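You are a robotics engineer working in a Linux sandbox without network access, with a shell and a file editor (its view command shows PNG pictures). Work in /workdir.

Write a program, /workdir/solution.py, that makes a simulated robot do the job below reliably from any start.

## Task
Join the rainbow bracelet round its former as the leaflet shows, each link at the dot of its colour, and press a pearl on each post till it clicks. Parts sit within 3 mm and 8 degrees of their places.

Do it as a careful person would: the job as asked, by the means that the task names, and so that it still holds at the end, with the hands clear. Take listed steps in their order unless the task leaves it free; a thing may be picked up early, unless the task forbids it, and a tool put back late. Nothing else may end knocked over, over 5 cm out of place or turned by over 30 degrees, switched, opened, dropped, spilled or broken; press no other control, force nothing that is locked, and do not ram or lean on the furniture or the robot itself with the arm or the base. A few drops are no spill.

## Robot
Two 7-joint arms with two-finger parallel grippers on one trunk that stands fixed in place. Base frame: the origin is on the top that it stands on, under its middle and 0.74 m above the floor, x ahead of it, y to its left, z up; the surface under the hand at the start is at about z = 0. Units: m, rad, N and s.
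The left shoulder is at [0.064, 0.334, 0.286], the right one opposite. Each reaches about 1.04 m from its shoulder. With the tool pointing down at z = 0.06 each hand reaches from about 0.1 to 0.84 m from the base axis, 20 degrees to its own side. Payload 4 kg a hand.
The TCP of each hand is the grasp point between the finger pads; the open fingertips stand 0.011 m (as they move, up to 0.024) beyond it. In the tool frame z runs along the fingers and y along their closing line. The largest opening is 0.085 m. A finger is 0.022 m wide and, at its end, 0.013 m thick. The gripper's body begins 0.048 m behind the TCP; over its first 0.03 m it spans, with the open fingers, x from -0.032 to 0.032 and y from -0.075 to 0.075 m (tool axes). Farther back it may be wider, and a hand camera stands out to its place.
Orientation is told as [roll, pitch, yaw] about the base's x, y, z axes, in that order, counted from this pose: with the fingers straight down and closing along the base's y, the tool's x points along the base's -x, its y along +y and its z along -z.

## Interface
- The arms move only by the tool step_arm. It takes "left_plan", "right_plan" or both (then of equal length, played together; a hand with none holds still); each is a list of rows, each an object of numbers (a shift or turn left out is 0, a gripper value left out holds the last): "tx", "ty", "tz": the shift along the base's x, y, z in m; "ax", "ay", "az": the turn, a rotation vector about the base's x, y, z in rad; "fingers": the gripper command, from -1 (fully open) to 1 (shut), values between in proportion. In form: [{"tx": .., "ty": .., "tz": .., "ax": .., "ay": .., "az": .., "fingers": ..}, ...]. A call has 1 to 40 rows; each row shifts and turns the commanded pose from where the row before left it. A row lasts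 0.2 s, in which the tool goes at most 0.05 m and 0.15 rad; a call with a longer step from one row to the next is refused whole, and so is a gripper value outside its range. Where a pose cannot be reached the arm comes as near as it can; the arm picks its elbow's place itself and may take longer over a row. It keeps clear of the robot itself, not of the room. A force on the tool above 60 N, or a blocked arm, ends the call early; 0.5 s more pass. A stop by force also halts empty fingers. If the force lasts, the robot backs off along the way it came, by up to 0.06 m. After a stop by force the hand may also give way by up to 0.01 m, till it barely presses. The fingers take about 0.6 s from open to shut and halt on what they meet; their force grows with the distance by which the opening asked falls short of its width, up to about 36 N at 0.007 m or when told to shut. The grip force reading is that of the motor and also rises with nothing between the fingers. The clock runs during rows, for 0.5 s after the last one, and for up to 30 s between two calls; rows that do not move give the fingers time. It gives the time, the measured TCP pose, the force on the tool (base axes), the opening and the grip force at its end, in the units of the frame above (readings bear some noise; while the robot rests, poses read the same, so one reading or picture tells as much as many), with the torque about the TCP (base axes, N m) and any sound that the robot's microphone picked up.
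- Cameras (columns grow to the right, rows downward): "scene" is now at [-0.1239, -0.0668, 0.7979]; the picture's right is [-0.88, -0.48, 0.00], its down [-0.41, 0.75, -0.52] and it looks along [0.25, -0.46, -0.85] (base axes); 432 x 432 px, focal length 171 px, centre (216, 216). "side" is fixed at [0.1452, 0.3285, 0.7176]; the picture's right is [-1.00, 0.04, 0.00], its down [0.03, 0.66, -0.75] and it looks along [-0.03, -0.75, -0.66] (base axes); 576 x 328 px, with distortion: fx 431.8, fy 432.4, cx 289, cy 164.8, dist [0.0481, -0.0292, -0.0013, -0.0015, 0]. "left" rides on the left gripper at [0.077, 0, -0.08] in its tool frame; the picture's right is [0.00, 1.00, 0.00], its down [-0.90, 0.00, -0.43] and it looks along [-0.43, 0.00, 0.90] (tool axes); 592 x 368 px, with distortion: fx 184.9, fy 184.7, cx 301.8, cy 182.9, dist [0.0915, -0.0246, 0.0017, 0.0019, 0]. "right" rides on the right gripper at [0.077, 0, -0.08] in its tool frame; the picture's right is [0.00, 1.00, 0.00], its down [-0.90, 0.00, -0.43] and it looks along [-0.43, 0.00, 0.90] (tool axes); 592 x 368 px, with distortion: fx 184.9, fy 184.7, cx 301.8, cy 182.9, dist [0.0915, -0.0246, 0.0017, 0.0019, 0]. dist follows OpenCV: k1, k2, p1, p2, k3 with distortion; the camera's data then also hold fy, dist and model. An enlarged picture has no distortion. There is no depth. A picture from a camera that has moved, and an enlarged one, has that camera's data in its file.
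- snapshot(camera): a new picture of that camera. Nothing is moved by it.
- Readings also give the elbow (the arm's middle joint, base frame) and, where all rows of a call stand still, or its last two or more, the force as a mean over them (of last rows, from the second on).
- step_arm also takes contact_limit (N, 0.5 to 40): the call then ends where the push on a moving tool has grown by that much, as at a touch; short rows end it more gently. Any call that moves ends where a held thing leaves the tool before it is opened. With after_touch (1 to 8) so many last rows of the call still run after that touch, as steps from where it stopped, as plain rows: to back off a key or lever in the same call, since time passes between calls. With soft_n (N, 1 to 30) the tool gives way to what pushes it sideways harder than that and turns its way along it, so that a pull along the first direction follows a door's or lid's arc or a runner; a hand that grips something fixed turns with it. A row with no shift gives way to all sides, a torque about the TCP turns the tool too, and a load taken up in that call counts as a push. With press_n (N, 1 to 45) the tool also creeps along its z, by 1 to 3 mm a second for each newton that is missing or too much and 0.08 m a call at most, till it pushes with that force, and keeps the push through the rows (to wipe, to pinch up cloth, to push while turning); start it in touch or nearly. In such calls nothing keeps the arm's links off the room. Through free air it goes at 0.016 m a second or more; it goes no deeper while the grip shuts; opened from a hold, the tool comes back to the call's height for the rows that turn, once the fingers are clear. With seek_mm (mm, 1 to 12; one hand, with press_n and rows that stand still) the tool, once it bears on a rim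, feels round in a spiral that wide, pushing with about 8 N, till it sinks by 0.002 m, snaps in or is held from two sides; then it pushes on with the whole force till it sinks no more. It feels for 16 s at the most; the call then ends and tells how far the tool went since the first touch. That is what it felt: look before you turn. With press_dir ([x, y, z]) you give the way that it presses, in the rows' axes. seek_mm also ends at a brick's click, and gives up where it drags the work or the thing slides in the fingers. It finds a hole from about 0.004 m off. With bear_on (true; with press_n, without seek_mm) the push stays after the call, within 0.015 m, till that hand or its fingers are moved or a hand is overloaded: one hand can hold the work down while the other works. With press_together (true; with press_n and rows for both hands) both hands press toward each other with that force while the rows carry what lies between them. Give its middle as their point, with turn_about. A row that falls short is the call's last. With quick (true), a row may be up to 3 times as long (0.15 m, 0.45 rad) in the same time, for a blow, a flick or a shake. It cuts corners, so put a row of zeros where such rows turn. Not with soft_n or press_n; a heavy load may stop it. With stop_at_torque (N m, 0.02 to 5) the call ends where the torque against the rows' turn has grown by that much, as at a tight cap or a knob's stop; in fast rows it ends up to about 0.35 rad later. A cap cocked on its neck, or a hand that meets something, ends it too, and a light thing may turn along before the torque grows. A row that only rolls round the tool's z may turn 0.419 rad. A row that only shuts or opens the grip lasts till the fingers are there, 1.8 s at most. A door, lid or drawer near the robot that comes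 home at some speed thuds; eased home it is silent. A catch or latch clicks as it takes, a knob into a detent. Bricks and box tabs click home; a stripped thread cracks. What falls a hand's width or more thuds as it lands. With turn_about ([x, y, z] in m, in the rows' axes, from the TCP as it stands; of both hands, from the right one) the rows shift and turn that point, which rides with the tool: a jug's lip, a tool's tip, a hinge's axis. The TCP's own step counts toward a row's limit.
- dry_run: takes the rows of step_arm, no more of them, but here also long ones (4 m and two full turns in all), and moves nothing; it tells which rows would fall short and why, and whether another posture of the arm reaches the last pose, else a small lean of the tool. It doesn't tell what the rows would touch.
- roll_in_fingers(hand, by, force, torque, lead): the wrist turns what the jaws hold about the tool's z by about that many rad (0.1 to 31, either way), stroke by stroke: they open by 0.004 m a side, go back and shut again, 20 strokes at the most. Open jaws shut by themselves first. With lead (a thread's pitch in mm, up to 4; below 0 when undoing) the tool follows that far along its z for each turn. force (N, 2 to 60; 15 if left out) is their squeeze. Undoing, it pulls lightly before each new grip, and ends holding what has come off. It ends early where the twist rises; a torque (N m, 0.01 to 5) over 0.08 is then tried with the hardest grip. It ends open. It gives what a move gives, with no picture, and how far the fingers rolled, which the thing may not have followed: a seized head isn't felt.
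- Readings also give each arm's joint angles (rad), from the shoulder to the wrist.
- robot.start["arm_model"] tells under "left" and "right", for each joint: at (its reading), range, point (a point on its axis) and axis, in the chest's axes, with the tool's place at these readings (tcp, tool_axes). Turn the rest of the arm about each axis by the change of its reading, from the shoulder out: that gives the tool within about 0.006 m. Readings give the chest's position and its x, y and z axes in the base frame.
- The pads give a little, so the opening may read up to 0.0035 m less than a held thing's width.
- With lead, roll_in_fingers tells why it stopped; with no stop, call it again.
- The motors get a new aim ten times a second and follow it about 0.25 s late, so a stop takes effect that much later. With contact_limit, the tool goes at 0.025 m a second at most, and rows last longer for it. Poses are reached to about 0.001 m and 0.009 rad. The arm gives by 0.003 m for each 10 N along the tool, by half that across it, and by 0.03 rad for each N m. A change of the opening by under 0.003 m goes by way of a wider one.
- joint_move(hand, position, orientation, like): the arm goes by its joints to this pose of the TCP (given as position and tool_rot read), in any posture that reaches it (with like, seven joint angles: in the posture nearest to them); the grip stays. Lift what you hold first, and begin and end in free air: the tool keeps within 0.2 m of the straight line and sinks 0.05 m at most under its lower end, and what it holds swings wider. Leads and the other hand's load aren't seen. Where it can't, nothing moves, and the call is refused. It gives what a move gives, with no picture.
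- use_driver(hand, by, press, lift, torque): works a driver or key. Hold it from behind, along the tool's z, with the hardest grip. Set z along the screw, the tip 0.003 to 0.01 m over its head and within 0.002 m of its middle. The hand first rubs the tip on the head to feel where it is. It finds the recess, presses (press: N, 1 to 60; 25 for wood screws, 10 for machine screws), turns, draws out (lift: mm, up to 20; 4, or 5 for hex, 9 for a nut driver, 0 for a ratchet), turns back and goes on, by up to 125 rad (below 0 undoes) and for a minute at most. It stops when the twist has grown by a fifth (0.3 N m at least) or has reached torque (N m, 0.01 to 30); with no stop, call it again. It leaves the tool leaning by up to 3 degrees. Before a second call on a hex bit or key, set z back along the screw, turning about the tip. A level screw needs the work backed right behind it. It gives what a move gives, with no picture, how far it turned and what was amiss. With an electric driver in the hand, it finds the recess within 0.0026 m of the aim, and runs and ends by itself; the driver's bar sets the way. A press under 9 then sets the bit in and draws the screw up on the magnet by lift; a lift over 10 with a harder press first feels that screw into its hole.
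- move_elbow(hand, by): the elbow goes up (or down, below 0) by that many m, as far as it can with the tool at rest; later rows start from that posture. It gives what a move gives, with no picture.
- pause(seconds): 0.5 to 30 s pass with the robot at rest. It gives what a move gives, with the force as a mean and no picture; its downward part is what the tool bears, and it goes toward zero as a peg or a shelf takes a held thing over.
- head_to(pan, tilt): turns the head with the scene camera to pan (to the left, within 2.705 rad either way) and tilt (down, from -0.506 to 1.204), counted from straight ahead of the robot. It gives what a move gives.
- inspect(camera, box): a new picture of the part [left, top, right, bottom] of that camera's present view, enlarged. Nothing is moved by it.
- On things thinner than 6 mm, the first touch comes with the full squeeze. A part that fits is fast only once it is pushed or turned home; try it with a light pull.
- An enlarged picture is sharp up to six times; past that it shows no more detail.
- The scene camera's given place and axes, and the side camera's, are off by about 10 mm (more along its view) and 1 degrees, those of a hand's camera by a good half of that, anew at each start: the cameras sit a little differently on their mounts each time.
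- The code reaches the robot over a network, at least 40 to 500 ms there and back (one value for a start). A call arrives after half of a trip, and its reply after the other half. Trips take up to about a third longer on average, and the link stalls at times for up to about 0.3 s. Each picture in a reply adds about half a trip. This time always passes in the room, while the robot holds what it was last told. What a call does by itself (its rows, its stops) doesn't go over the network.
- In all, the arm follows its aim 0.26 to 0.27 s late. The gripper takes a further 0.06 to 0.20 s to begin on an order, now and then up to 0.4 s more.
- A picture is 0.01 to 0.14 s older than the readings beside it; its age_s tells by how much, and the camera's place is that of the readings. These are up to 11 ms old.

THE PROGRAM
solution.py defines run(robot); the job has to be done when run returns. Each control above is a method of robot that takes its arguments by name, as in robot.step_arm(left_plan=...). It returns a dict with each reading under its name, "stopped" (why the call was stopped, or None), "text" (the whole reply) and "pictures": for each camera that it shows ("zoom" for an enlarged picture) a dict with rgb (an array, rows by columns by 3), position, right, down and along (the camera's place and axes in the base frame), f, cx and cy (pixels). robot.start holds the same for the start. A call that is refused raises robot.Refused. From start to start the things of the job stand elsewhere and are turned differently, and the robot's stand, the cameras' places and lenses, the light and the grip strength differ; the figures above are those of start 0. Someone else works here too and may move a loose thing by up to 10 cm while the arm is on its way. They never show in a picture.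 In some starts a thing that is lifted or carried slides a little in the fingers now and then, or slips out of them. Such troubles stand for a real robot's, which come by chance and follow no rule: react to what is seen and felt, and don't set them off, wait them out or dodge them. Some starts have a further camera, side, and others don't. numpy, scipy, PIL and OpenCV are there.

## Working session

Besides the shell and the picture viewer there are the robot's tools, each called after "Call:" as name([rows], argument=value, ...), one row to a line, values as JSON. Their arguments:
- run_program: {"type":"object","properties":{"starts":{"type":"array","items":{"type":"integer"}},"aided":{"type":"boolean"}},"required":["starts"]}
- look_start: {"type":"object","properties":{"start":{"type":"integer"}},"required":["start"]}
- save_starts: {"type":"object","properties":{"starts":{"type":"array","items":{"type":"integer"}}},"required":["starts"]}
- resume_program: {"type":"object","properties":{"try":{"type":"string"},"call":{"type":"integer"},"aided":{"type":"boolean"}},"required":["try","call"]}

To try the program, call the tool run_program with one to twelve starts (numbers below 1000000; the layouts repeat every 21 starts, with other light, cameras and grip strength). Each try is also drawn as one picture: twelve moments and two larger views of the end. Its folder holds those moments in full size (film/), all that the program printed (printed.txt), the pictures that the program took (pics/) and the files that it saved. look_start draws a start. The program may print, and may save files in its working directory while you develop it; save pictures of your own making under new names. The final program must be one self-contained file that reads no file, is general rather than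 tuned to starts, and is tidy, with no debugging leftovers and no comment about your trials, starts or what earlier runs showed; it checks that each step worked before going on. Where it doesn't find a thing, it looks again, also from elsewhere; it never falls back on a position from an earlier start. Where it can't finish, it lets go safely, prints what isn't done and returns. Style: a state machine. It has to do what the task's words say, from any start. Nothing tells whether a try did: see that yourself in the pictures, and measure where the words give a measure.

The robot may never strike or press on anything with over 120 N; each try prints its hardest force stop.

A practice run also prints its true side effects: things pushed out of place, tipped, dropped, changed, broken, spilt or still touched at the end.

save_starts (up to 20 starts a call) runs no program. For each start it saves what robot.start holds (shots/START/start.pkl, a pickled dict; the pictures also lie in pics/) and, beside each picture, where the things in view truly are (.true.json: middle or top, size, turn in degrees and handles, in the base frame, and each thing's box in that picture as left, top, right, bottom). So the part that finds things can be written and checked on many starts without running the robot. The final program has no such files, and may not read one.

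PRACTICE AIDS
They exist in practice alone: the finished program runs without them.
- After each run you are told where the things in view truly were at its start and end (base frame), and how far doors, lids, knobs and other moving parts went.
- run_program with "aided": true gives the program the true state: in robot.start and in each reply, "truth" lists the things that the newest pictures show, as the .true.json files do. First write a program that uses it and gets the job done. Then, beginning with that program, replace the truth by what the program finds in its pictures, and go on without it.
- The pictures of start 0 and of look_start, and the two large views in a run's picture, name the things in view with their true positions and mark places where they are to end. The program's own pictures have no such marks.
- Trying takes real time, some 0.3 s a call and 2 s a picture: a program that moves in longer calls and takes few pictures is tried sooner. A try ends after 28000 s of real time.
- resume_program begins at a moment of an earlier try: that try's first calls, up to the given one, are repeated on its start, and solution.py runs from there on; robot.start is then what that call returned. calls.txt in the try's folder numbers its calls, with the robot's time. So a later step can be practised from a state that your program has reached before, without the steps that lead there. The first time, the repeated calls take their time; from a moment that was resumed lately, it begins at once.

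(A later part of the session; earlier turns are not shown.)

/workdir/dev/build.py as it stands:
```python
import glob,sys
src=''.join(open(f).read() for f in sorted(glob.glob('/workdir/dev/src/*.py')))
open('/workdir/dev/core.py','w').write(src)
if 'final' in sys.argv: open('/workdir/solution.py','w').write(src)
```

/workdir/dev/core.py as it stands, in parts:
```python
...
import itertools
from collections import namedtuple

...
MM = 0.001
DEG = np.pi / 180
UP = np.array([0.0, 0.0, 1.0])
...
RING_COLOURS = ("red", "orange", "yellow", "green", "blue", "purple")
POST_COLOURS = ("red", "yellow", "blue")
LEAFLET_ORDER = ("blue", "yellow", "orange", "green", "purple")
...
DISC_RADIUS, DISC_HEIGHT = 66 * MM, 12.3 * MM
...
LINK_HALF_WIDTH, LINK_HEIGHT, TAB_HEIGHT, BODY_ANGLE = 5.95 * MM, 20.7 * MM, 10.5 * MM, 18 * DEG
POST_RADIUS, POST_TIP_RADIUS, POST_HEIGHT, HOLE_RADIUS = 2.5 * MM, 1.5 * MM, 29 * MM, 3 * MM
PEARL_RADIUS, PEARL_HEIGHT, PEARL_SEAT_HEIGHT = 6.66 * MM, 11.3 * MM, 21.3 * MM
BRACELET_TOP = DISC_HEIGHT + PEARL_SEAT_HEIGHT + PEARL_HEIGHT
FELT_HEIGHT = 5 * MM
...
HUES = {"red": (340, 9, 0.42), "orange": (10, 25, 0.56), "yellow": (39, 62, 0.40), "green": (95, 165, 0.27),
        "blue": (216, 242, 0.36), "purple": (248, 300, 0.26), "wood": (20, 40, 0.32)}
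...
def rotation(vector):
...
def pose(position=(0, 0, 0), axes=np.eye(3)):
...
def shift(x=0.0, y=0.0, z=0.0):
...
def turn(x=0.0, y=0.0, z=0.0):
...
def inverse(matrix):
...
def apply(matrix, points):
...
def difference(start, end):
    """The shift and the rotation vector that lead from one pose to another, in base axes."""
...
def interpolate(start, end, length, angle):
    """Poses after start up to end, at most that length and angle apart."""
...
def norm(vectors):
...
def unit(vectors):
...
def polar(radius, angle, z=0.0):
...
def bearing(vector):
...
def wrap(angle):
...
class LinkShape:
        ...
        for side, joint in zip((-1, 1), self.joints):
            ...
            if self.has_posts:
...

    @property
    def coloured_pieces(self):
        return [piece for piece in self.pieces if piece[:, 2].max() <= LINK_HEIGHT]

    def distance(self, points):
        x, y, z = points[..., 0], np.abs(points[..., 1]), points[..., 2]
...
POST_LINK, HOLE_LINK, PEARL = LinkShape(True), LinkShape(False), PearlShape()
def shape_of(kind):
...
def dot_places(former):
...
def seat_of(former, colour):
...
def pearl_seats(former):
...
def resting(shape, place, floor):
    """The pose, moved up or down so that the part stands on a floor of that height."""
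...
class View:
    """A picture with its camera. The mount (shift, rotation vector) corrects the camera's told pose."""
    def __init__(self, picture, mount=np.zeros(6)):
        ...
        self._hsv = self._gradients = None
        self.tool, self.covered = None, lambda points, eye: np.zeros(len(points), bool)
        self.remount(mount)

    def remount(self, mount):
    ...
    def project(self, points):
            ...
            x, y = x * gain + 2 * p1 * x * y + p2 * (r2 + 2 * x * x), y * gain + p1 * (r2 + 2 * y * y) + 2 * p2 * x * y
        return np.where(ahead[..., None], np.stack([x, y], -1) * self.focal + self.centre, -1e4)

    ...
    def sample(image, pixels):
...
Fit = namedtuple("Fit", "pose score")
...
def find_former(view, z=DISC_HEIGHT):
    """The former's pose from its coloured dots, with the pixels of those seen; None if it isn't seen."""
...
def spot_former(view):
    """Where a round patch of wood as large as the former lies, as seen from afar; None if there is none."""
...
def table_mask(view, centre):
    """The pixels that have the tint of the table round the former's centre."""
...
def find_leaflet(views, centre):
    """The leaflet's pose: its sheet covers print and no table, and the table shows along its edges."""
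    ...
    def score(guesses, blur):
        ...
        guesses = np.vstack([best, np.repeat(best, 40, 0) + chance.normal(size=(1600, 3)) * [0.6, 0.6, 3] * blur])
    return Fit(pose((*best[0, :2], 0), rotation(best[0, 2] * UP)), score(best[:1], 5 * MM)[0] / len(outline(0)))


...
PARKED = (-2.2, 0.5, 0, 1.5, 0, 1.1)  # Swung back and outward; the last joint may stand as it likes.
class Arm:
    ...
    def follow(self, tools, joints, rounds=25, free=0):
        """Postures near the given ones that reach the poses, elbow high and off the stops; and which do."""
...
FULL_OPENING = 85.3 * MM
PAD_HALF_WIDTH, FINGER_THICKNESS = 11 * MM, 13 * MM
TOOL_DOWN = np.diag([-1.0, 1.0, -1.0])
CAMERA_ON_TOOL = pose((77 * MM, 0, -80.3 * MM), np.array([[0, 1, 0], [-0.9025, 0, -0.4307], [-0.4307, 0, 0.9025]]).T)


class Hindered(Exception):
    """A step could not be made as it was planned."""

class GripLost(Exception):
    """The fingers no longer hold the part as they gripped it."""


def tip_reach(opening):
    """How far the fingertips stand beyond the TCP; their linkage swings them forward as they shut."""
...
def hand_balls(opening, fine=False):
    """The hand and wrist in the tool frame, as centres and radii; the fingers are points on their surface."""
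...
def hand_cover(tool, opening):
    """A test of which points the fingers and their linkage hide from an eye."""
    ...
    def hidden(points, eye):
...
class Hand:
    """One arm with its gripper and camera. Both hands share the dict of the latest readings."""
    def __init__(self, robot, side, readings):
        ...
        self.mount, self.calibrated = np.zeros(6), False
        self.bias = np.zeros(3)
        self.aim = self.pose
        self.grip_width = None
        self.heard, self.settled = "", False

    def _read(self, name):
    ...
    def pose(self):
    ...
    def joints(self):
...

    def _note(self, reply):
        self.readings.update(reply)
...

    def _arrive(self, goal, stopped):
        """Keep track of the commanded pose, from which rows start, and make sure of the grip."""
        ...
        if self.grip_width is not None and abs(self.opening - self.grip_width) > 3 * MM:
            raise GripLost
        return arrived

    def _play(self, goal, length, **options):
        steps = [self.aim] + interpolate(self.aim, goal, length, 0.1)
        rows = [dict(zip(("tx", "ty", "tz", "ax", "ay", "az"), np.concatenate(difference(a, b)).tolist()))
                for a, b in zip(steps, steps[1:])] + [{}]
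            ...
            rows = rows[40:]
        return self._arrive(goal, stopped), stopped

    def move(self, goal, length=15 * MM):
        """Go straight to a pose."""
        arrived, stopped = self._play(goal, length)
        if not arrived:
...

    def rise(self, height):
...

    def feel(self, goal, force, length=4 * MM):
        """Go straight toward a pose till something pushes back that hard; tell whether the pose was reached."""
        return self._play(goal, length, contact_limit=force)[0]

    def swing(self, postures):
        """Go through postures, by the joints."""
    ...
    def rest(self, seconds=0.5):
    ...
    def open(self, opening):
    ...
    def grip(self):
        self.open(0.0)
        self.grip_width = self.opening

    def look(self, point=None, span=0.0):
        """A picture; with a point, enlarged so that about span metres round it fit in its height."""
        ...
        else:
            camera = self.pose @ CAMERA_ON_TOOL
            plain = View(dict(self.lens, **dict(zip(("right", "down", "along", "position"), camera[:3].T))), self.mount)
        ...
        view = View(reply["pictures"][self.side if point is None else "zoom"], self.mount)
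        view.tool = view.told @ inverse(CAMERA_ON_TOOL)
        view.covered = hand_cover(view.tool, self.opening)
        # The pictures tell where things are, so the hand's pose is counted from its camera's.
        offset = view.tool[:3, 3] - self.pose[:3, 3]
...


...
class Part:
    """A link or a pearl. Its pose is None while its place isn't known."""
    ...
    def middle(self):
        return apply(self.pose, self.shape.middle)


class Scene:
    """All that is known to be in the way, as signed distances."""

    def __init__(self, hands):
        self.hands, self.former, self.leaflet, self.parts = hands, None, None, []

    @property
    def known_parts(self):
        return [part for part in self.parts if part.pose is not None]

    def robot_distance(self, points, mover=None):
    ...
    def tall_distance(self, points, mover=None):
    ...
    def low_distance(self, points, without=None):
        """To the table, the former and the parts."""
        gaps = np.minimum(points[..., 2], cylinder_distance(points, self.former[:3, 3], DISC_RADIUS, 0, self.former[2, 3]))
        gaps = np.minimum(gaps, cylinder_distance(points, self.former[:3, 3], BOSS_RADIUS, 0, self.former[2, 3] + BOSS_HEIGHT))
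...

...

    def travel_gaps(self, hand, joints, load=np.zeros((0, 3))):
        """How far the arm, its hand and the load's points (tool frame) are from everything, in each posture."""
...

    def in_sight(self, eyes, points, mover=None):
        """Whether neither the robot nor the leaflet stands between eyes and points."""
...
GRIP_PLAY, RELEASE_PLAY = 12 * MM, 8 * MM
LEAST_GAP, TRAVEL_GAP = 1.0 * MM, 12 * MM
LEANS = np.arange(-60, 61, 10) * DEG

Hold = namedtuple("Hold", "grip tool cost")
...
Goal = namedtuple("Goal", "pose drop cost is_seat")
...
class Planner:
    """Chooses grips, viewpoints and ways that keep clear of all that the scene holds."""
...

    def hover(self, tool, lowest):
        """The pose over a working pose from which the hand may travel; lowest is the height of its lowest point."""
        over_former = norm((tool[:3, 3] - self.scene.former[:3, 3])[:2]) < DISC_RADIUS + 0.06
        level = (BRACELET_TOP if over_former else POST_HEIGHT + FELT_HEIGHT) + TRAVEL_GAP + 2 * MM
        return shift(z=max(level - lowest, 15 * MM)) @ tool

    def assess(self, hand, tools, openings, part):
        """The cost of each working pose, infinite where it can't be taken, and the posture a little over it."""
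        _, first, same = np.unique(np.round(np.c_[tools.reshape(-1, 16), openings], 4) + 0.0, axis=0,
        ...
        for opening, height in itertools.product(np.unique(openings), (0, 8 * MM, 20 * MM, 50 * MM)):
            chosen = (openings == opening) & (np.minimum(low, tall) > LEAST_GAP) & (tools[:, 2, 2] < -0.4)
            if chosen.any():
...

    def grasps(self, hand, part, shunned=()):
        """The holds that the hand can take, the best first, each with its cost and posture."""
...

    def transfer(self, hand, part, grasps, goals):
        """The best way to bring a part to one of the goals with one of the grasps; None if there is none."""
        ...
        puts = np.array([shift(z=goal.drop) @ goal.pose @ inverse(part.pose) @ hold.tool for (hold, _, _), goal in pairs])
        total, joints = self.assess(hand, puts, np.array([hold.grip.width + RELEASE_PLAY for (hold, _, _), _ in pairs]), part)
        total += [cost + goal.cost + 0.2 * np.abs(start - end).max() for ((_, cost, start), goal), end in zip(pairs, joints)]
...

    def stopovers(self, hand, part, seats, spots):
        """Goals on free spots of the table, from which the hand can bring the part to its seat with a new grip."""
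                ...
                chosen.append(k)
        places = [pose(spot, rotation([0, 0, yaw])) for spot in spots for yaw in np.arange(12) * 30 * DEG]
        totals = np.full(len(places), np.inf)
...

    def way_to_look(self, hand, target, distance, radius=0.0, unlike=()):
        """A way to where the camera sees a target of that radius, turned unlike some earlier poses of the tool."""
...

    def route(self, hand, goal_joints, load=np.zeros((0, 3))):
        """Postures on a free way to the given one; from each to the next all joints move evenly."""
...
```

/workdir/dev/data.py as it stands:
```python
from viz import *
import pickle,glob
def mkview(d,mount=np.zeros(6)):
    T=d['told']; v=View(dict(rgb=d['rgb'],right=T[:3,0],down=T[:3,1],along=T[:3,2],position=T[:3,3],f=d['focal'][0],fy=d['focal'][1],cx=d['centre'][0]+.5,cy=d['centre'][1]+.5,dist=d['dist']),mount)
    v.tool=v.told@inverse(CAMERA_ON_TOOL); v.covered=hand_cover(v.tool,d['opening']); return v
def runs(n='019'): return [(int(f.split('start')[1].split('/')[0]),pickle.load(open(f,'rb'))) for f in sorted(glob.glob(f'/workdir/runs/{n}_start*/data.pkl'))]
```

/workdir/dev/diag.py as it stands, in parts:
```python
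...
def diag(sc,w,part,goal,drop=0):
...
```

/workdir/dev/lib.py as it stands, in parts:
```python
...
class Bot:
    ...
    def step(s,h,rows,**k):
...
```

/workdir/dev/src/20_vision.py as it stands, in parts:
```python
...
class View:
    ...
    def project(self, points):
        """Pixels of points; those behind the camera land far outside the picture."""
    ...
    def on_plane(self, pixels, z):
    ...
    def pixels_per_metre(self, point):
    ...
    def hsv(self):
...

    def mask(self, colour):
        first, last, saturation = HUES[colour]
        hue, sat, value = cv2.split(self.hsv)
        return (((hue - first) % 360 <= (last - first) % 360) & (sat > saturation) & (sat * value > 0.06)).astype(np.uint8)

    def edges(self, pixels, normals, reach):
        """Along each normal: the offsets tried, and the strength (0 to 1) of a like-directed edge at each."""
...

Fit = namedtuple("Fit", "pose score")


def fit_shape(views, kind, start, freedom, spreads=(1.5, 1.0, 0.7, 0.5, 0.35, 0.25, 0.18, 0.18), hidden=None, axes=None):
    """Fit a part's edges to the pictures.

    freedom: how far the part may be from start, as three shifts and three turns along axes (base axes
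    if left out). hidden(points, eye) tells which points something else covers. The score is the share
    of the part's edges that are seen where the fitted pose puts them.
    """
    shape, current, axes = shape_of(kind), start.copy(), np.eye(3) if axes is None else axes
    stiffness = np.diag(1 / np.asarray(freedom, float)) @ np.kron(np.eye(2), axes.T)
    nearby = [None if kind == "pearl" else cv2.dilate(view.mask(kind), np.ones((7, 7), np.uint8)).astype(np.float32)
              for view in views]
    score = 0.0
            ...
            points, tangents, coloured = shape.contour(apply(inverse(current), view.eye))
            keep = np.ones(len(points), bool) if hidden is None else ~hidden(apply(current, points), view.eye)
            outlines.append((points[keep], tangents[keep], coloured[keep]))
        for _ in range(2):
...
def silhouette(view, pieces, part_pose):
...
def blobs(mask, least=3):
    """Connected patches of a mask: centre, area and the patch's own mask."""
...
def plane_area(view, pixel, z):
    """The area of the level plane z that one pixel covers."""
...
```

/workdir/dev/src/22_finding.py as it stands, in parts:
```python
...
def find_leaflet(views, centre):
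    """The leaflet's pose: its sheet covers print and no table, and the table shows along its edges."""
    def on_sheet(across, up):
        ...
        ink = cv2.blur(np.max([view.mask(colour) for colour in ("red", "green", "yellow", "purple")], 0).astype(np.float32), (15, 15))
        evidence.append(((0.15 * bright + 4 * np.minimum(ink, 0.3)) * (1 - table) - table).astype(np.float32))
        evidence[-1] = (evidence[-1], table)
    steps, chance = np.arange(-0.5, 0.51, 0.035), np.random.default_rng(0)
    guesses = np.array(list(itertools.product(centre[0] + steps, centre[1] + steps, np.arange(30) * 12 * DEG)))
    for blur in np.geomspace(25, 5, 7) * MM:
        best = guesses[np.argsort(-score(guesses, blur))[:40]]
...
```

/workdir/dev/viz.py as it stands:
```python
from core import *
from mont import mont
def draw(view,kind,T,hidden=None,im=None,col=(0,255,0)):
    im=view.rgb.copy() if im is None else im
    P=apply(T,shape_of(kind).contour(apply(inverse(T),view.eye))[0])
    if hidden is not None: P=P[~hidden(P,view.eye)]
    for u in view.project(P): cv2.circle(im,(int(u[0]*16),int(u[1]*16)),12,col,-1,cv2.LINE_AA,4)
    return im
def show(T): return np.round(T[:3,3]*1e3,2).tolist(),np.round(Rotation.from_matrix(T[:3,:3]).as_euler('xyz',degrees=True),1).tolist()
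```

View /workdir/my/a.png

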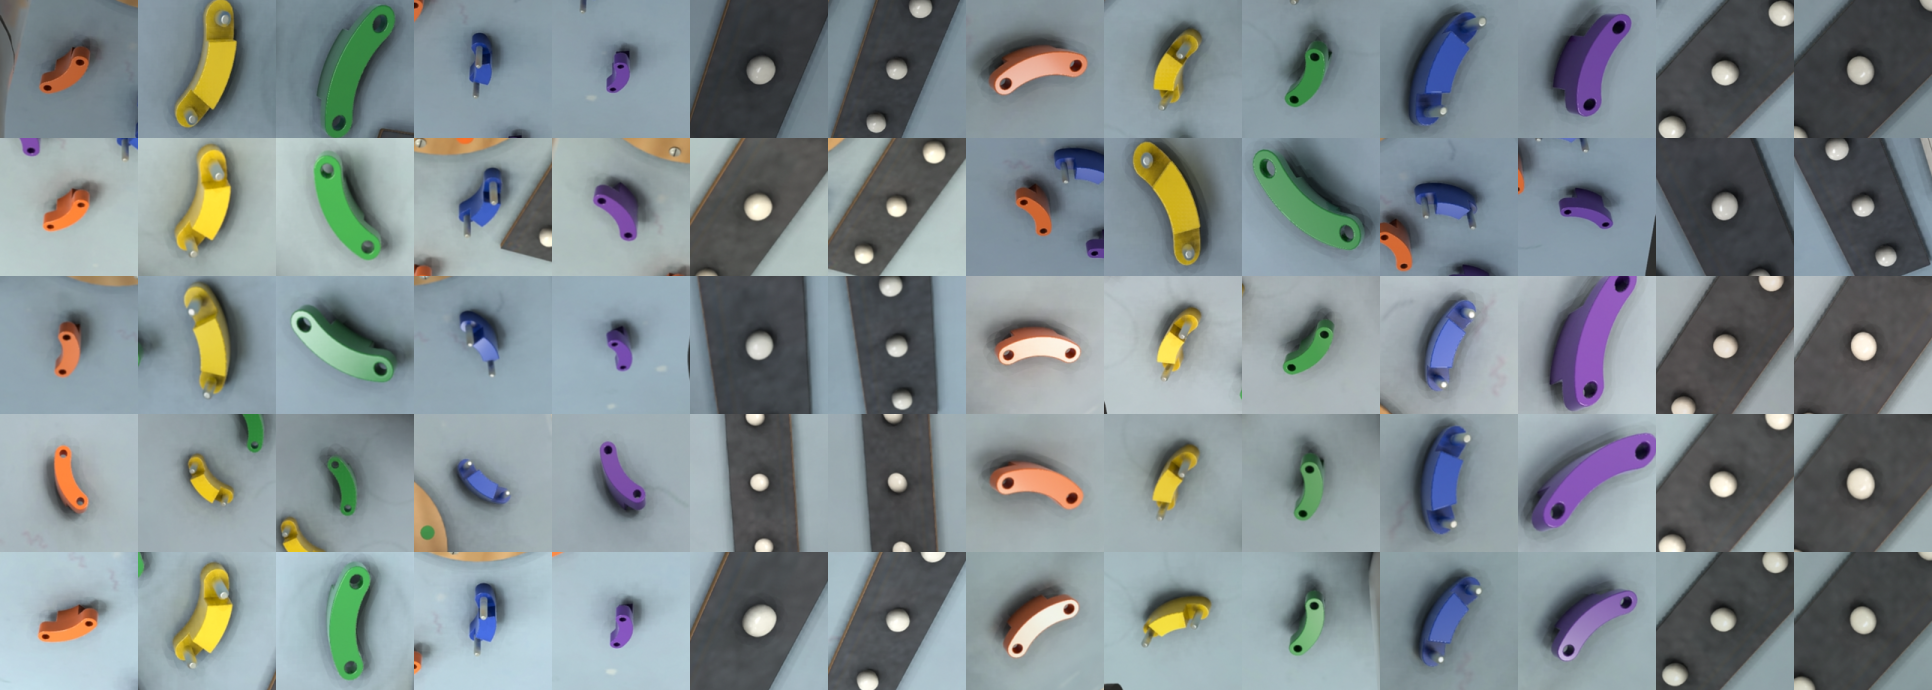

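```bash
cd /workdir/dev && python3 - <<'E'
import re
p='src/20_vision.py'; s=open(p).read()
s=s.replace('''    def mask(self, colour):
        first, last, saturation = HUES[colour]
        hue, sat, value = cv2.split(self.hsv)
        return (((hue - first) % 360 <= (last - first) % 360) & (sat > saturation) & (sat * value > 0.06)).astype(np.uint8)
''','''    def mask(self, colour, pale=False):
        """The pixels of a colour; with pale also those that glare has thinned, unless they could be wood."""
        first, last, saturation = HUES[colour]
        hue, sat, value = cv2.split(self.hsv)
        if pale:
            saturation = np.where((hue > 21) & (hue < 44), saturation, 0.7 * saturation)
        return (((hue - first) % 360 <= (last - first) % 360) & (sat > saturation) & (sat * value > 0.06)).astype(np.uint8)
''')
s=s.replace('''            keep = np.ones(len(points), bool) if hidden is None else ~hidden(apply(current, points), view.eye)
''','''            keep = ~view.covered(apply(current, points), view.eye)
            for other in others:
                keep &= ~other.hides(apply(current, points), view.eye)
''')
s=s.replace('''def fit_shape(views, kind, start, freedom, spreads=(1.5, 1.0, 0.7, 0.5, 0.35, 0.25, 0.18, 0.18), hidden=None, axes=None):''',
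'''def fit_shape(views, kind, start, freedom, spreads=WIDE_SEARCH, others=(), axes=np.eye(3)):''')
s=s.replace('''    freedom: how far the part may be from start, as three shifts and three turns along axes (base axes
    if left out). hidden(points, eye) tells which points something else covers. The score is the share
    of the part's edges that are seen where the fitted pose puts them.
    """
    shape, current, axes = shape_of(kind), start.copy(), np.eye(3) if axes is None else axes
    stiffness = np.diag(1 / np.asarray(freedom, float)) @ np.kron(np.eye(2), axes.T)
    nearby = [None if kind == "pearl" else cv2.dilate(view.mask(kind), np.ones((7, 7), np.uint8)).astype(np.float32)
''','''    freedom: how far the part may be from start, as three shifts (mm) and three turns (degrees) along
    the axes. others: parts that may stand before it. The score is the share of the part's edges that
    are seen where the fitted pose puts them.
    """
    shape, current = shape_of(kind), start.copy()
    stiffness = np.diag(1 / (np.array(freedom) * np.repeat([MM, DEG], 3))) @ np.kron(np.eye(2), axes.T)
    nearby = [None if kind == "pearl" else cv2.dilate(view.mask(kind, pale=True), np.ones((7, 7), np.uint8)).astype(np.float32)
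''')
s=s.replace('''Fit = namedtuple("Fit", "pose score")
''','''Fit = namedtuple("Fit", "pose score")
# How far from the model's edges (mm) the picture's edges are sought, round by round.
WIDE_SEARCH, NARROW_SEARCH = (1.5, 1.0, 0.7, 0.5, 0.35, 0.25, 0.18, 0.18), (0.5, 0.35, 0.25, 0.18, 0.18)
''')
open(p,'w').write(s)

p='src/22_finding.py'; s=open(p).read()
s=s.replace('''        evidence.append(((0.15 * bright + 4 * np.minimum(ink, 0.3)) * (1 - table) - table).astype(np.float32))
        evidence[-1] = (evidence[-1], table)
''','''        evidence.append((((0.15 * bright + 4 * np.minimum(ink, 0.3)) * (1 - table) - table).astype(np.float32), table))
''')
s=s.replace('''    guesses = np.array(list(itertools.product(centre[0] + steps, centre[1] + steps, np.arange(30) * 12 * DEG)))
''','''    guesses = np.array([(centre[0] + x, centre[1] + y, bearing((x, y)) + askew * DEG)
                        for x, y, askew in itertools.product(steps, steps, range(-60, 61, 12))])
''')
s=s.replace('''"""The leaflet's pose: its sheet covers print and no table, and the table shows along its edges."""''','''"""The leaflet's pose: its sheet faces the former's centre and covers print, and the table shows along its edges."""''')
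s+='''

def spot_links(view, colour):
    """Where patches of a link's colour lie, those nearest to a link's size first."""
    mask = cv2.morphologyEx(view.mask(colour, pale=True), cv2.MORPH_CLOSE, np.ones((3, 3), np.uint8))
    patches = [(area * plane_area(view, centre, LINK_HEIGHT / 2) / (650 * MM ** 2), centre) for centre, area, _ in blobs(mask, 5)]
    patches = sorted((patch for patch in patches if 0.06 < patch[0] < 4), key=lambda patch: abs(np.log(patch[0])))
    return [view.on_plane(centre, LINK_HEIGHT / 2) for _, centre in patches]


def spot_pearls(view):
    """Where white spots of a pearl's size lie, those that stand out most first."""
    white, spots = np.log(view.rgb.min(2).astype(np.float32) + 25), []
    for size in np.geomspace(1.2, 12, 9):
        core = cv2.GaussianBlur(white, (0, 0), 0.6 * size)
        ring = cv2.circle(np.zeros((2 * int(2.8 * size) + 3,) * 2, np.uint8), (int(2.8 * size) + 1,) * 2, int(2.8 * size), 1)
        contrast = core - cv2.dilate(cv2.GaussianBlur(white, (0, 0), 0.4 * size), ring)
        peaks = np.argwhere((contrast > 0.08) & (contrast == cv2.dilate(contrast, np.ones((5, 5), np.uint8))))
        for row, column in peaks:
            place = view.on_plane(np.array([column, row]), FELT_HEIGHT + PEARL.middle[2])
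            if 0.7 < PEARL_RADIUS * view.pixels_per_metre(place) / (1.55 * size) < 1.4 and view.hsv[row, column, 1] < 0.25:
                spots.append((contrast[row, column], place))
    places = []
    for _, place in sorted(spots, key=lambda spot: -spot[0]):
        if all(norm(place - other) > 9 * MM for other in places):
            places.append(place)
    return places


def link_guesses(view, colour, point, floor):
    """Poses of a link near a point whose outlines match its patch best: two upright ones, then some fallen ones."""
    shape, value, own = shape_of(colour), view.hsv[..., 2], view.mask(colour, pale=True)
    near = cv2.circle(np.zeros_like(own), np.round(view.project(point)).astype(int).tolist(),
                      int(45 * MM * view.pixels_per_metre(point)), 1, -1)
    glare = (value > 1.12 * np.median(value)) & (view.mask("wood") == 0)
    patches = blobs(cv2.morphologyEx((own | glare) & near, cv2.MORPH_CLOSE, np.ones((5, 5), np.uint8)), 30)
    if not patches:
        return []
    centre, area, patch = max(patches, key=lambda blob: own[blob[2]].sum())
    guesses = []
    for roll, count in ((0, 2), (90, 1), (-90, 1), (180, 1)):
        matches = []
        for yaw in np.arange(24) * 15 * DEG:
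            place = resting(shape, turn(z=yaw) @ turn(y=roll * DEG), floor)
            middle = apply(place, shape.middle)
            place = shift(*view.on_plane(centre, middle[2]) - middle) @ place
            outline = cv2.moments(silhouette(view, shape.coloured_pieces, place))
            if outline["m00"]:
                seen_at = np.array([outline["m10"], outline["m01"]]) / outline["m00"]
                place = shift(*view.on_plane(centre, middle[2]) - view.on_plane(seen_at, middle[2])) @ place
                common = cv2.countNonZero(silhouette(view, shape.coloured_pieces, place) & patch)
                matches.append((common / (area + outline["m00"] - common), place))
        guesses += [place for _, place in sorted(matches, key=lambda match: -match[0])[:count]]
    return guesses
'''
open(p,'w').write(s)
E
python3 build.py && cat > t7.py <<'E'
from data import *
import time
for s,D in runs():
    pl=[v for v in D['views'] if v['tag']=='plain']; side=pl[0]['side']; F=D['former_'+side]; floor=F[2,3]-DISC_HEIGHT
    T=[x for x in D['truth2'] if x['name']=='bracelet link']; P=np.array([x['centre'] for x in D['truth2'] if x['name']=='pearl cap'])
    for p in pl[:2]:
        v=mkview(p,D['mount_'+side]); o=[]
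        for col,x in zip(('orange','yellow','green','blue','purple'),T):
            S=spot_links(v,col); S=[q for q in S if norm(q-F[:3,3])<0.5]; d=[norm((q-x['centre'])[:2])*1e3 for q in S]
            o.append(f'{col[:2]} {np.argmin(d)}/{len(d)}@{min(d):.0f}' if d else col[:2]+' none')
        t=time.time(); S=spot_pearls(v)
        print(s,' | '.join(o),'| pearls',[int(norm(P-q).min()*1e3) for q in S][:12],f'{time.time()-t:.2f}')
    o=[]
    for col,x in zip(('orange','yellow','green','blue','purple'),T):
        d=[d for d in D['views'] if d.get('true')==x]
        if not d: continue
        v=mkview(d[0],D['mount_'+side]); t=time.time(); G=link_guesses(v,col,np.array(x['centre']),floor); t1=time.time()-t
        fits=[fit_shape([v],col,g,(3,3,0.3,0.5,0.5,12) if k<2 else (3,3,1,12,12,12)) for k,g in enumerate(G)]
        b=max(fits[:2],key=lambda f:f.score); e=apply(b.pose,[2.4*MM,0,0])-x['centre']
        print('    ',col,np.round([f.score for f in fits],2),np.round(e[:2]*1e3,1),round(wrap(bearing(b.pose[:3,0])-x['yaw']*DEG)/DEG,1),f'{t1:.2f} {time.time()-t:.2f}s')
E
python3 t7.py
```

```text
23 or 0/7@3 | ye 0/6@3 | gr 1/4@4 | bl 0/8@1 | pu 0/5@6 | pearls [1, 2, 2, 0, 2, 2, 276, 291, 303, 165, 214, 337] 0.11
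23 or 1/6@4 | ye 0/7@3 | gr 1/5@3 | bl 2/6@2 | pu 1/6@10 | pearls [3, 1, 2, 1, 1, 2, 167, 228, 189, 357, 227, 793] 0.11
     orange [0.93 0.93 0.33 0.32 0.46] [-1.  0.] 0.3 0.22 0.77s
     yellow [0.88 0.87 0.15 0.2  0.56] [1.2 1.1] -0.7 0.22 0.91s
     green [0.84 0.41 0.23 0.25 0.65] [1.5 1.1] -0.4 0.21 0.86s
     blue [0.84 0.31 0.21 0.22 0.53] [-0.6 -1.1] 0.1 0.20 0.82s
     purple [0.86 0.86 0.3  0.41 0.59] [-0.  -1.3] -0.6 0.21 0.75s
24 or 0/8@4 | ye 2/7@1 | gr 2/5@4 | bl 0/6@3 | pu 2/6@4 | pearls [4, 3, 2, 3, 2, 2, 292, 300, 323, 324, 355, 131] 0.10
24 or 1/5@6 | ye 1/5@2 | gr 2/3@6 | bl 0/4@2 | pu 1/6@3 | pearls [1, 3, 2, 4, 4, 4, 340, 132, 117, 109, 185, 223] 0.10
     orange [0.78 0.46 0.2  0.24 0.46] [1.1 1. ] 0.3 0.18 0.70s
     yellow [0.84 0.84 0.21 0.23 0.62] [-1.1  0.2] 0.2 0.18 0.72s
     green [0.87 0.87 0.35 0.38 0.66] [-1.8 -0.5] 0.7 0.18 0.77s
     blue [0.73 0.73 0.16 0.17 0.35] [0.5 2. ] 0.3 0.21 0.85s
     purple [0.88 0.88 0.28 0.28 0.33] [2.1 0.8] 0.4 0.20 0.80s
27 or 0/8@3 | ye 0/8@2 | gr 1/6@2 | bl 0/6@2 | pu 0/6@2 | pearls [0, 0, 0, 0, 1, 0, 323, 351, 334, 163, 229] 0.09
27 or 3/10@5 | ye 1/7@2 | gr 0/5@1 | bl 1/4@0 | pu 1/5@4 | pearls [0, 1, 0, 2, 1, 2, 321, 153, 191, 189, 136, 197] 0.10
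     orange [0.84 0.84 0.34 0.39 0.53] [-0.4  0.4] 1.0 0.21 0.75s
     yellow [0.84 0.84 0.18 0.23 0.52] [-0.1 -0.1] -0.3 0.21 0.88s
     green [0.81 0.81 0.28 0.34 0.73] [-0.1 -0.2] 0.1 0.20 0.85s
     blue [0.8  0.32 0.27 0.28 0.41] [-0.7  0.4] -0.2 0.23 0.85s
     purple [0.82 0.82 0.28 0.17 0.43] [-0.2 -0.4] -0.3 0.22 0.88s
29 or 0/9@3 | ye 1/9@1 | gr 2/5@7 | bl 0/9@1 | pu 1/9@3 | pearls [0, 0, 0, 1, 0, 1, 498, 485, 137, 116, 96, 418] 0.10
29 or 0/8@3 | ye 0/8@3 | gr 1/4@3 | bl 2/8@2 | pu 1/6@6 | pearls [0, 1, 0, 1, 2, 2, 241, 100, 65, 82, 110] 0.11
     orange [0.86 0.86 0.31 0.23 0.59] [-0.8 -0.2] 0.2 0.23 0.79s
     yellow [0.94 0.94 0.15 0.16 0.73] [-0.5 -1.1] 0.1 0.20 0.94s
     green [0.82 0.82 0.33 0.42 0.69] [-0.2 -0.2] -0.1 0.24 0.94s
     blue [0.83 0.46 0.35 0.24 0.34] [-0.1 -0.2] -0.8 0.23 0.89s
     purple [0.87 0.87 0.36 0.24 0.31] [ 0.2 -0.3] -0.7 0.22 0.79s
30 or 0/6@3 | ye 1/7@2 | gr 1/5@2 | bl 0/13@1 | pu 1/7@7 | pearls [1, 2, 2, 2, 1, 1, 339, 353, 327, 187, 159, 177] 0.13
30 or 1/6@5 | ye 0/7@2 | gr 1/5@3 | bl 0/6@2 | pu 0/7@10 | pearls [1, 0, 3, 2, 3, 3, 188, 162, 162, 299] 0.12
     orange [0.84 0.84 0.16 0.41 0.65] [ 0.3 -1. ] 0.0 0.25 0.84s
     yellow [0.78 0.78 0.16 0.18 0.42] [0.6 0.1] 0.0 0.28 0.92s
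     green [0.75 0.27 0.21 0.25 0.24] [ 0.5 -0.2] 0.4 0.23 0.93s
     blue [0.8  0.24 0.25 0.2  0.37] [ 0.6 -0.9] -0.3 0.20 0.79s
     purple [0.76 0.24 0.33 0.31 0.5 ] [ 0.7 -1.8] -0.8 0.18 0.74s
32 or 0/7@2 | ye 1/7@1 | gr 1/5@3 | bl 0/3@2 | pu 2/6@3 | pearls [0, 0, 1, 1, 0, 1, 560, 316, 328, 301, 153, 183] 0.10
32 or 5/8@11 | ye 1/8@2 | gr 2/5@5 | bl 0/4@2 | pu 3/7@2 | pearls [1, 2, 1, 1, 2, 3, 256, 358, 153, 116, 162, 180] 0.10
     orange [0.68 0.68 0.19 0.2  0.34] [-0.7 -0.3] -0.2 0.22 0.79s
     yellow [0.83 0.83 0.23 0.19 0.51] [-0.8 -0.7] 0.4 0.23 0.90s
     green [0.89 0.89 0.31 0.3  0.63] [-0.3 -1.1] 0.8 0.23 0.84s
     blue [0.78 0.78 0.23 0.15 0.5 ] [-0.8 -0. ] -0.1 0.24 0.92s
     purple [0.83 0.83 0.26 0.21 0.32] [ 0.2 -0. ] 0.3 0.23 0.91s
33 or 0/8@2 | ye 2/7@2 | gr 2/5@3 | bl 2/4@6 | pu 0/5@4 | pearls [0, 1, 1, 0, 1, 1, 504, 480, 497, 211, 148, 278] 0.11
33 or 0/6@1 | ye 1/8@2 | gr 2/4@2 | bl 0/5@2 | pu 1/6@4 | pearls [1, 1, 1, 0, 1, 0, 458, 596, 464, 445, 144, 652] 0.13
     orange [0.85 0.85 0.3  0.22 0.69] [0.1 0.3] 0.3 0.24 0.89s
     yellow [0.8  0.8  0.23 0.31 0.52] [-0.8  0.5] -0.0 0.43 1.15s
     green [0.76 0.77 0.27 0.26 0.84] [-0.   0.2] 0.1 0.26 0.92s
     blue [0.63 0.63 0.15 0.17 0.63] [-0.7 -0.2] -0.5 0.25 0.82s
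     purple [0.84 0.84 0.18 0.21 0.61] [ 0.1 -0.6] 0.4 0.20 0.72s
36 or 0/7@3 | ye 1/8@2 | gr 2/5@2 | bl 0/5@2 | pu 0/6@6 | pearls [2, 2, 2, 0, 2, 2, 357, 330, 342, 373, 213, 121] 0.10
36 or 0/6@2 | ye 2/6@2 | gr 2/4@4 | bl 0/5@3 | pu 2/6@3 | pearls [0, 1, 2, 2, 3, 1, 385, 279, 387, 169, 121, 145] 0.11
     orange [0.81 0.16 0.25 0.22 0.64] [0.6 0.7] 0.6 0.23 0.85s
     yellow [0.77 0.31 0.19 0.23 0.48] [-0.5  1. ] -0.0 0.27 1.15s
     green [0.84 0.84 0.26 0.4  0.65] [-0.  -0.1] -0.1 0.20 0.96s
     blue [0.72 0.73 0.16 0.19 0.34] [0.4 1.4] 0.4 0.50 2.12s
     purple [0.76 0.76 0.17 0.18 0.61] [0.8 1.8] 0.1 0.33 1.42s
38 or 0/7@2 | ye 0/7@2 | gr 2/5@4 | bl 0/8@2 | pu 0/8@6 | pearls [429, 1, 2, 2, 2, 2, 3, 259, 289, 266, 194, 152] 0.14
38 or 1/3@5 | ye 1/6@1 | gr 2/5@2 | bl 1/5@3 | pu 0/5@12 | pearls [1, 1, 2, 2, 3, 2, 556, 193, 169, 68, 151, 215] 0.17
     orange [0.9  0.9  0.27 0.32 0.53] [0.5 1.2] 1.1 0.31 1.00s
     yellow [0.88 0.87 0.21 0.25 0.47] [-0.2  0.1] 0.6 0.26 1.01s
     green [0.85 0.85 0.25 0.23 0.74] [-0.3  0.9] 0.8 0.24 1.15s
     blue [0.84 0.84 0.24 0.24 0.55] [0.8 0.6] 0.7 0.50 1.63s
     purple [0.86 0.86 0.24 0.36 0.31] [1.  1.1] -0.1 0.25 1.07s
40 or 0/6@2 | ye 1/7@1 | gr 2/4@2 | bl 0/5@1 | pu 0/7@4 | pearls [1, 1, 1, 1, 0, 0, 285, 315, 294, 471, 496, 174] 0.11
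40 or 2/5@8 | ye 1/5@2 | gr 2/3@4 | bl 0/3@1 | pu 0/5@3 | pearls [0, 0, 1, 2, 2, 3, 137, 338, 123, 324, 127, 1218] 0.11
     orange [0.71 0.71 0.27 0.27 0.34] [-0.1 -0.2] -0.3 0.22 0.81s
     yellow [0.79 0.79 0.2  0.19 0.38] [-0.4  0.6] 0.4 0.23 1.07s
     green [0.81 0.81 0.32 0.38 0.66] [0.4 0.5] 0.4 0.95 1.57s
     blue [0.68 0.68 0.16 0.16 0.51] [-0.4 -0.1] 0.1 0.35 1.07s
     purple [0.77 0.77 0.29 0.29 0.33] [-0.  -0.1] -0.5 0.56 1.72s
```

```bash
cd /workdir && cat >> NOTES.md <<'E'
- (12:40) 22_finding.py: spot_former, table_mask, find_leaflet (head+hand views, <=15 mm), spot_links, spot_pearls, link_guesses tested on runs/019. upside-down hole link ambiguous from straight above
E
cd dev && python3 - <<'E'
def sub(p,a,b,n=1):
    s=open(p).read(); assert s.count(a)>=1,(p,a); open(p,'w').write(s.replace(a,b) if n==0 else s.replace(a,b,n))
p='src/20_vision.py'
sub(p,'''        self.tool, self.covered = None, lambda points, eye: np.zeros(len(points), bool)
''','''        self.tool = None
        self.screens = []  # Tests of which points the hand and its load hide.
''')
sub(p,'''            keep = ~view.covered(apply(current, points), view.eye)
            for other in others:
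                keep &= ~other.hides(apply(current, points), view.eye)
''','''            keep = np.ones(len(points), bool)
            for hides in view.screens + [other.hides for other in others]:
                keep &= ~hides(apply(current, points), view.eye)
''')
p='src/30_hand.py'
sub(p,'''        self.bias = np.zeros(3)
        self.aim = self.pose
''','''        self.bias = np.zeros(3)
        self.camera_places = [apply(inverse(self.pose), self.lens["position"])]
        self.aim = self.pose
''')
sub(p,'''    def _note(self, reply):''','''    @property
    def camera_on_tool(self):
        return pose(np.mean(self.camera_places, 0), CAMERA_AXES)

    def _note(self, reply):''')
sub(p,'''CAMERA_ON_TOOL = pose((77 * MM, 0, -80.3 * MM), np.array([[0, 1, 0], [-0.9025, 0, -0.4307], [-0.4307, 0, 0.9025]]).T)
''','''CAMERA_AXES = np.array([[0, 1, 0], [-0.9025, 0, -0.4307], [-0.4307, 0, 0.9025]]).T
''')
sub(p,"camera = self.pose @ CAMERA_ON_TOOL","camera = self.pose @ self.camera_on_tool")
sub(p,'''        view.tool = view.told @ inverse(CAMERA_ON_TOOL)
        view.covered = hand_cover(view.tool, self.opening)
''','''        if not self.calibrated:
            self.camera_places.append(apply(inverse(self.pose), view.told[:3, 3] + self.bias))
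        view.tool = view.told @ inverse(self.camera_on_tool)
        view.screens.append(hand_cover(view.tool, self.opening))
''')
sub(p,'''    def _play(self, goal, length, **options):
        steps = [self.aim] + interpolate(self.aim, goal, length, 0.1)
''','''    def _play(self, goals, length, **options):
        steps = [self.aim]
        for goal in goals:
            steps += interpolate(steps[-1], goal, length, 0.1)
''')
sub(p,"return self._arrive(goal, stopped), stopped","return self._arrive(goals[-1], stopped), stopped")
sub(p,"arrived, stopped = self._play(goal, length)","arrived, stopped = self._play([goal], length)")
sub(p,'''    def feel(self, goal, force, length=4 * MM):
        """Go straight toward a pose till something pushes back that hard; tell whether the pose was reached."""
        return self._play(goal, length, contact_limit=force)[0]
''','''    def feel(self, goals, force, length=4 * MM):
        """Go through poses till something pushes back that hard; tell whether the last was reached."""
        return self._play(goals, length, contact_limit=force)[0]
''')
p='src/40_scene.py'
sub(p,'''        return apply(self.pose, self.shape.middle)

''','''        return apply(self.pose, self.shape.middle)

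    def hides(self, points, eye):
        """Which points lie behind this part, as seen from the eye."""
        rays, covered = unit(eye - points), np.zeros(len(points), bool)
        along = ((self.middle - points) * rays).sum(1)
        near = norm(points + rays * along[:, None] - self.middle) < self.shape.radius
        steps = np.maximum(along[near, None] + np.linspace(-1, 1, 25) * self.shape.radius, 0.6 * MM)
        sight = apply(inverse(self.pose), points[near, None] + rays[near, None] * steps[..., None])
        covered[near] = self.shape.distance(sight).min(1) < -0.1 * MM
        return covered

''')
sub(p,'''        self.hands, self.former, self.leaflet, self.parts = hands, None, None, []

    @property
    def known_parts(self):
        return [part for part in self.parts if part.pose is not None]
''','''        self.hands, self.former, self.leaflet = hands, None, None
        self.links = {colour: Part(colour) for colour in RING_COLOURS}
        self.pearls = [Part("pearl") for _ in RING_COLOURS]
        self.parts = [*self.links.values(), *self.pearls]
        self.bare_table = np.zeros((0, 3))

    @property
    def known_parts(self):
        return [part for part in self.parts if part.pose is not None]

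    @property
    def centre(self):
        return self.former[:3, 3]

    @property
    def table(self):
        """The table's height, as the working hand's camera tells it."""
        return self.former[2, 3] - DISC_HEIGHT

    def forget_loose_parts(self):
        for part in self.parts:
            if not part.seated:
                part.pose = None

    def post_near(self, point):
        """The tip of the seated post that is nearest to a point."""
        tips = np.vstack([apply(link.pose, POST_LINK.joints + POST_HEIGHT * UP)
                          for link in self.links.values() if link.seated and link.shape is POST_LINK])
        return tips[norm((tips - point)[:, :2]).argmin()]

    def on_posts(self, kind, seat):
        """The seat of a part that goes over posts, moved to where these posts stand."""
        if kind in POST_COLOURS:
            return seat
        holes = apply(seat, np.zeros((1, 3)) if kind == "pearl" else HOLE_LINK.joints)
        tips = np.array([self.post_near(hole) for hole in holes])
        yaw = 0.0 if kind == "pearl" else bearing(tips[1] - tips[0]) - bearing(holes[1] - holes[0])
        return pose((*tips.mean(0)[:2], seat[2, 3]), rotation(yaw * UP) @ seat[:3, :3])

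    def free_spots(self, part):
        """A few places on the bare table, well apart, where a part can be put down and picked up again."""
        spots = self.bare_table[self.tall_distance(self.bare_table + 0.03 * UP) > 0.05]
        for other in self.known_parts:
            if other is not part:
                spots = spots[norm(spots - other.middle) > 0.07]
        roomy = np.minimum(self.tall_distance(spots + 0.15 * UP), 0.12)
        chosen = []
        for spot in spots[np.argsort(0.2 * norm(spots - self.centre) + 0.2 * norm(spots - part.middle) - roomy)]:
            if all(norm(spot - other) > 0.06 for other in chosen):
                chosen.append(spot)
        return chosen[:7]
''')
s=open(p).read().replace("self.former[:3, 3], ","self.centre, "); open(p,'w').write(s)
p='src/50_planner.py'
sub(p,'''    def hover(self, tool, lowest):
        """The pose over a working pose from which the hand may travel; lowest is the height of its lowest point."""
        over_former = norm((tool[:3, 3] - self.scene.former[:3, 3])[:2]) < DISC_RADIUS + 0.06
        level = (BRACELET_TOP if over_former else POST_HEIGHT + FELT_HEIGHT) + TRAVEL_GAP + 2 * MM
        return shift(z=max(level - lowest, 15 * MM)) @ tool

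    def assess(self, hand, tools, openings, part):
''','''    def hover(self, hand, tool, load=NO_LOAD):
        """The pose, raised to where the hand and its load (points in the tool frame) may travel."""
        centres, radii = hand_balls(round(hand.opening, 3))
        lowest = (apply(tool, np.vstack([centres, load]))[:, 2] - np.r_[radii, np.zeros(len(load))]).min()
        over_former = norm((tool[:3, 3] - self.scene.centre)[:2]) < DISC_RADIUS + 0.06
        level = (BRACELET_TOP if over_former else POST_HEIGHT + FELT_HEIGHT) + TRAVEL_GAP + 2 * MM
        return shift(z=max(level - lowest, 0)) @ tool

    def way_over(self, hand, tool, joints, load=NO_LOAD):
        """A way to the hover over a working pose, in a posture like the given one."""
        return self.route(hand, hand.arm.follow(self.hover(hand, tool, load)[None], joints[None])[0][0], load)

    def assess(self, hand, tools, openings, part, least=LEAST_GAP):
''')
s=open(p).read()
a=s.index("    def assess"); b=s.index("    def grasps")
s=s[:a]+s[a:b].replace("> LEAST_GAP","> least")+s[b:]
s=s.replace("load=np.zeros((0, 3))","load=NO_LOAD").replace("CAMERA_ON_TOOL","hand.camera_on_tool")
s=s.replace("def transfer(self, hand, part, grasps, goals):","def transfer(self, hand, part, grasps, goals, least=LEAST_GAP):")
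s=s.replace("RELEASE_PLAY for (hold, _, _), _ in pairs]), part)","RELEASE_PLAY for (hold, _, _), _ in pairs]), part, least)")
s=s.replace("def stopovers(self, hand, part, seats, spots):","def stopovers(self, hand, part, seats):")
s=s.replace("for spot in spots for yaw","for spot in self.scene.free_spots(part) for yaw")
s=s.replace('''    def way_to_look(''','''    def choose(self, hands, parts, seats, shunned):
        """The best next move toward one of the seats: straight there, or to where it can be gripped anew.

        The first of the hands is at work; the other costs more, as they have to change places.
        """
        @functools.lru_cache(maxsize=None)
        def grasps(hand, part):
            return self.grasps(hand, part, shunned)

        def moves():
            for hand, part in itertools.product(hands, parts):
                yield self.transfer(hand, part, grasps(hand, part), seats), CHANGE_COST * (hand is not hands[0])
            for part, last in itertools.product(parts[:2], hands):
                stopovers = self.stopovers(last, part, seats)
                for first in hands:
                    changes = (first is not hands[0]) + (last is not first)
                    yield self.transfer(first, part, grasps(first, part), stopovers), CHANGE_COST * changes

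        best, least, content = None, np.inf, 2.0
        for move, extra in moves():
            if move and move.cost + extra < least:
                best, least = move, move.cost + extra
            content += 1.0 / len(parts)
            if least < content:
                break
        return best

    def way_to_look(''')
s=s.replace("LEANS = np.arange","CHANGE_COST = 1.0\nLEANS = np.arange")
open(p,'w').write(s)
sub('src/40_scene.py',"load=np.zeros((0, 3))","load=NO_LOAD")
sub('src/30_hand.py',"TOOL_DOWN = np.diag","NO_LOAD = np.zeros((0, 3))\nTOOL_DOWN = np.diag")
sub('data.py',"    v.tool=v.told@inverse(CAMERA_ON_TOOL); v.covered=hand_cover(v.tool,d['opening']); return v","    v.tool=d['tool'] if 'tool' in d else v.told@inverse(pose((.077,0,-.0803),CAMERA_AXES)); v.screens=[hand_cover(v.tool,d['opening'])]; return v")
E
cat > src/55_lookout.py <<'E'


# ---------------------------------------------------------------- looking

GOOD_FIT = 0.55
# How far a part may be from a first guess: three shifts in mm and three turns in degrees.
ON_LEVEL_GROUND, ANYHOW = (3, 3, 0.3, 0.4, 0.4, 10), (4, 4, 4, 15, 15, 15)
IN_SEAT, IN_FINGERS, SLID = (1, 1, 0.6, 1.5, 1.5, 2), (0.6, 0.3, 0.6, 1, 1.5, 1), (2, 0.5, 2, 1.5, 8, 1.5)


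def best_fit(fits):
    return max(fits, key=lambda fit: fit.score, default=Fit(None, 0.0))


def mismatch(part, place):
    """How far the part's joints, or a pearl's foot, lie from where that pose would have them: aside and above."""
    points = np.zeros((1, 3)) if part.shape is PEARL else part.shape.joints
    offsets = apply(part.pose, points) - apply(place, points)
    return norm(offsets[:, :2]).max(), offsets[:, 2].max()


class Lookout:
    """Takes pictures and keeps the scene up to date with them."""

    def __init__(self, robot, scene, planner):
        self.robot, self.scene, self.planner = robot, scene, planner

    def head_view(self):
        return View(self.robot.snapshot(camera="scene")["pictures"]["scene"])

    def scan_for_former(self):
        """Roughly where the former stands; the head turns till it sees it."""
        place = spot_former(self.head_view())
        for pan, tilt_down in itertools.product((0.0, -1.1, 1.1, -2.2, 2.2), (1.05, 0.6)):
            if place is None:
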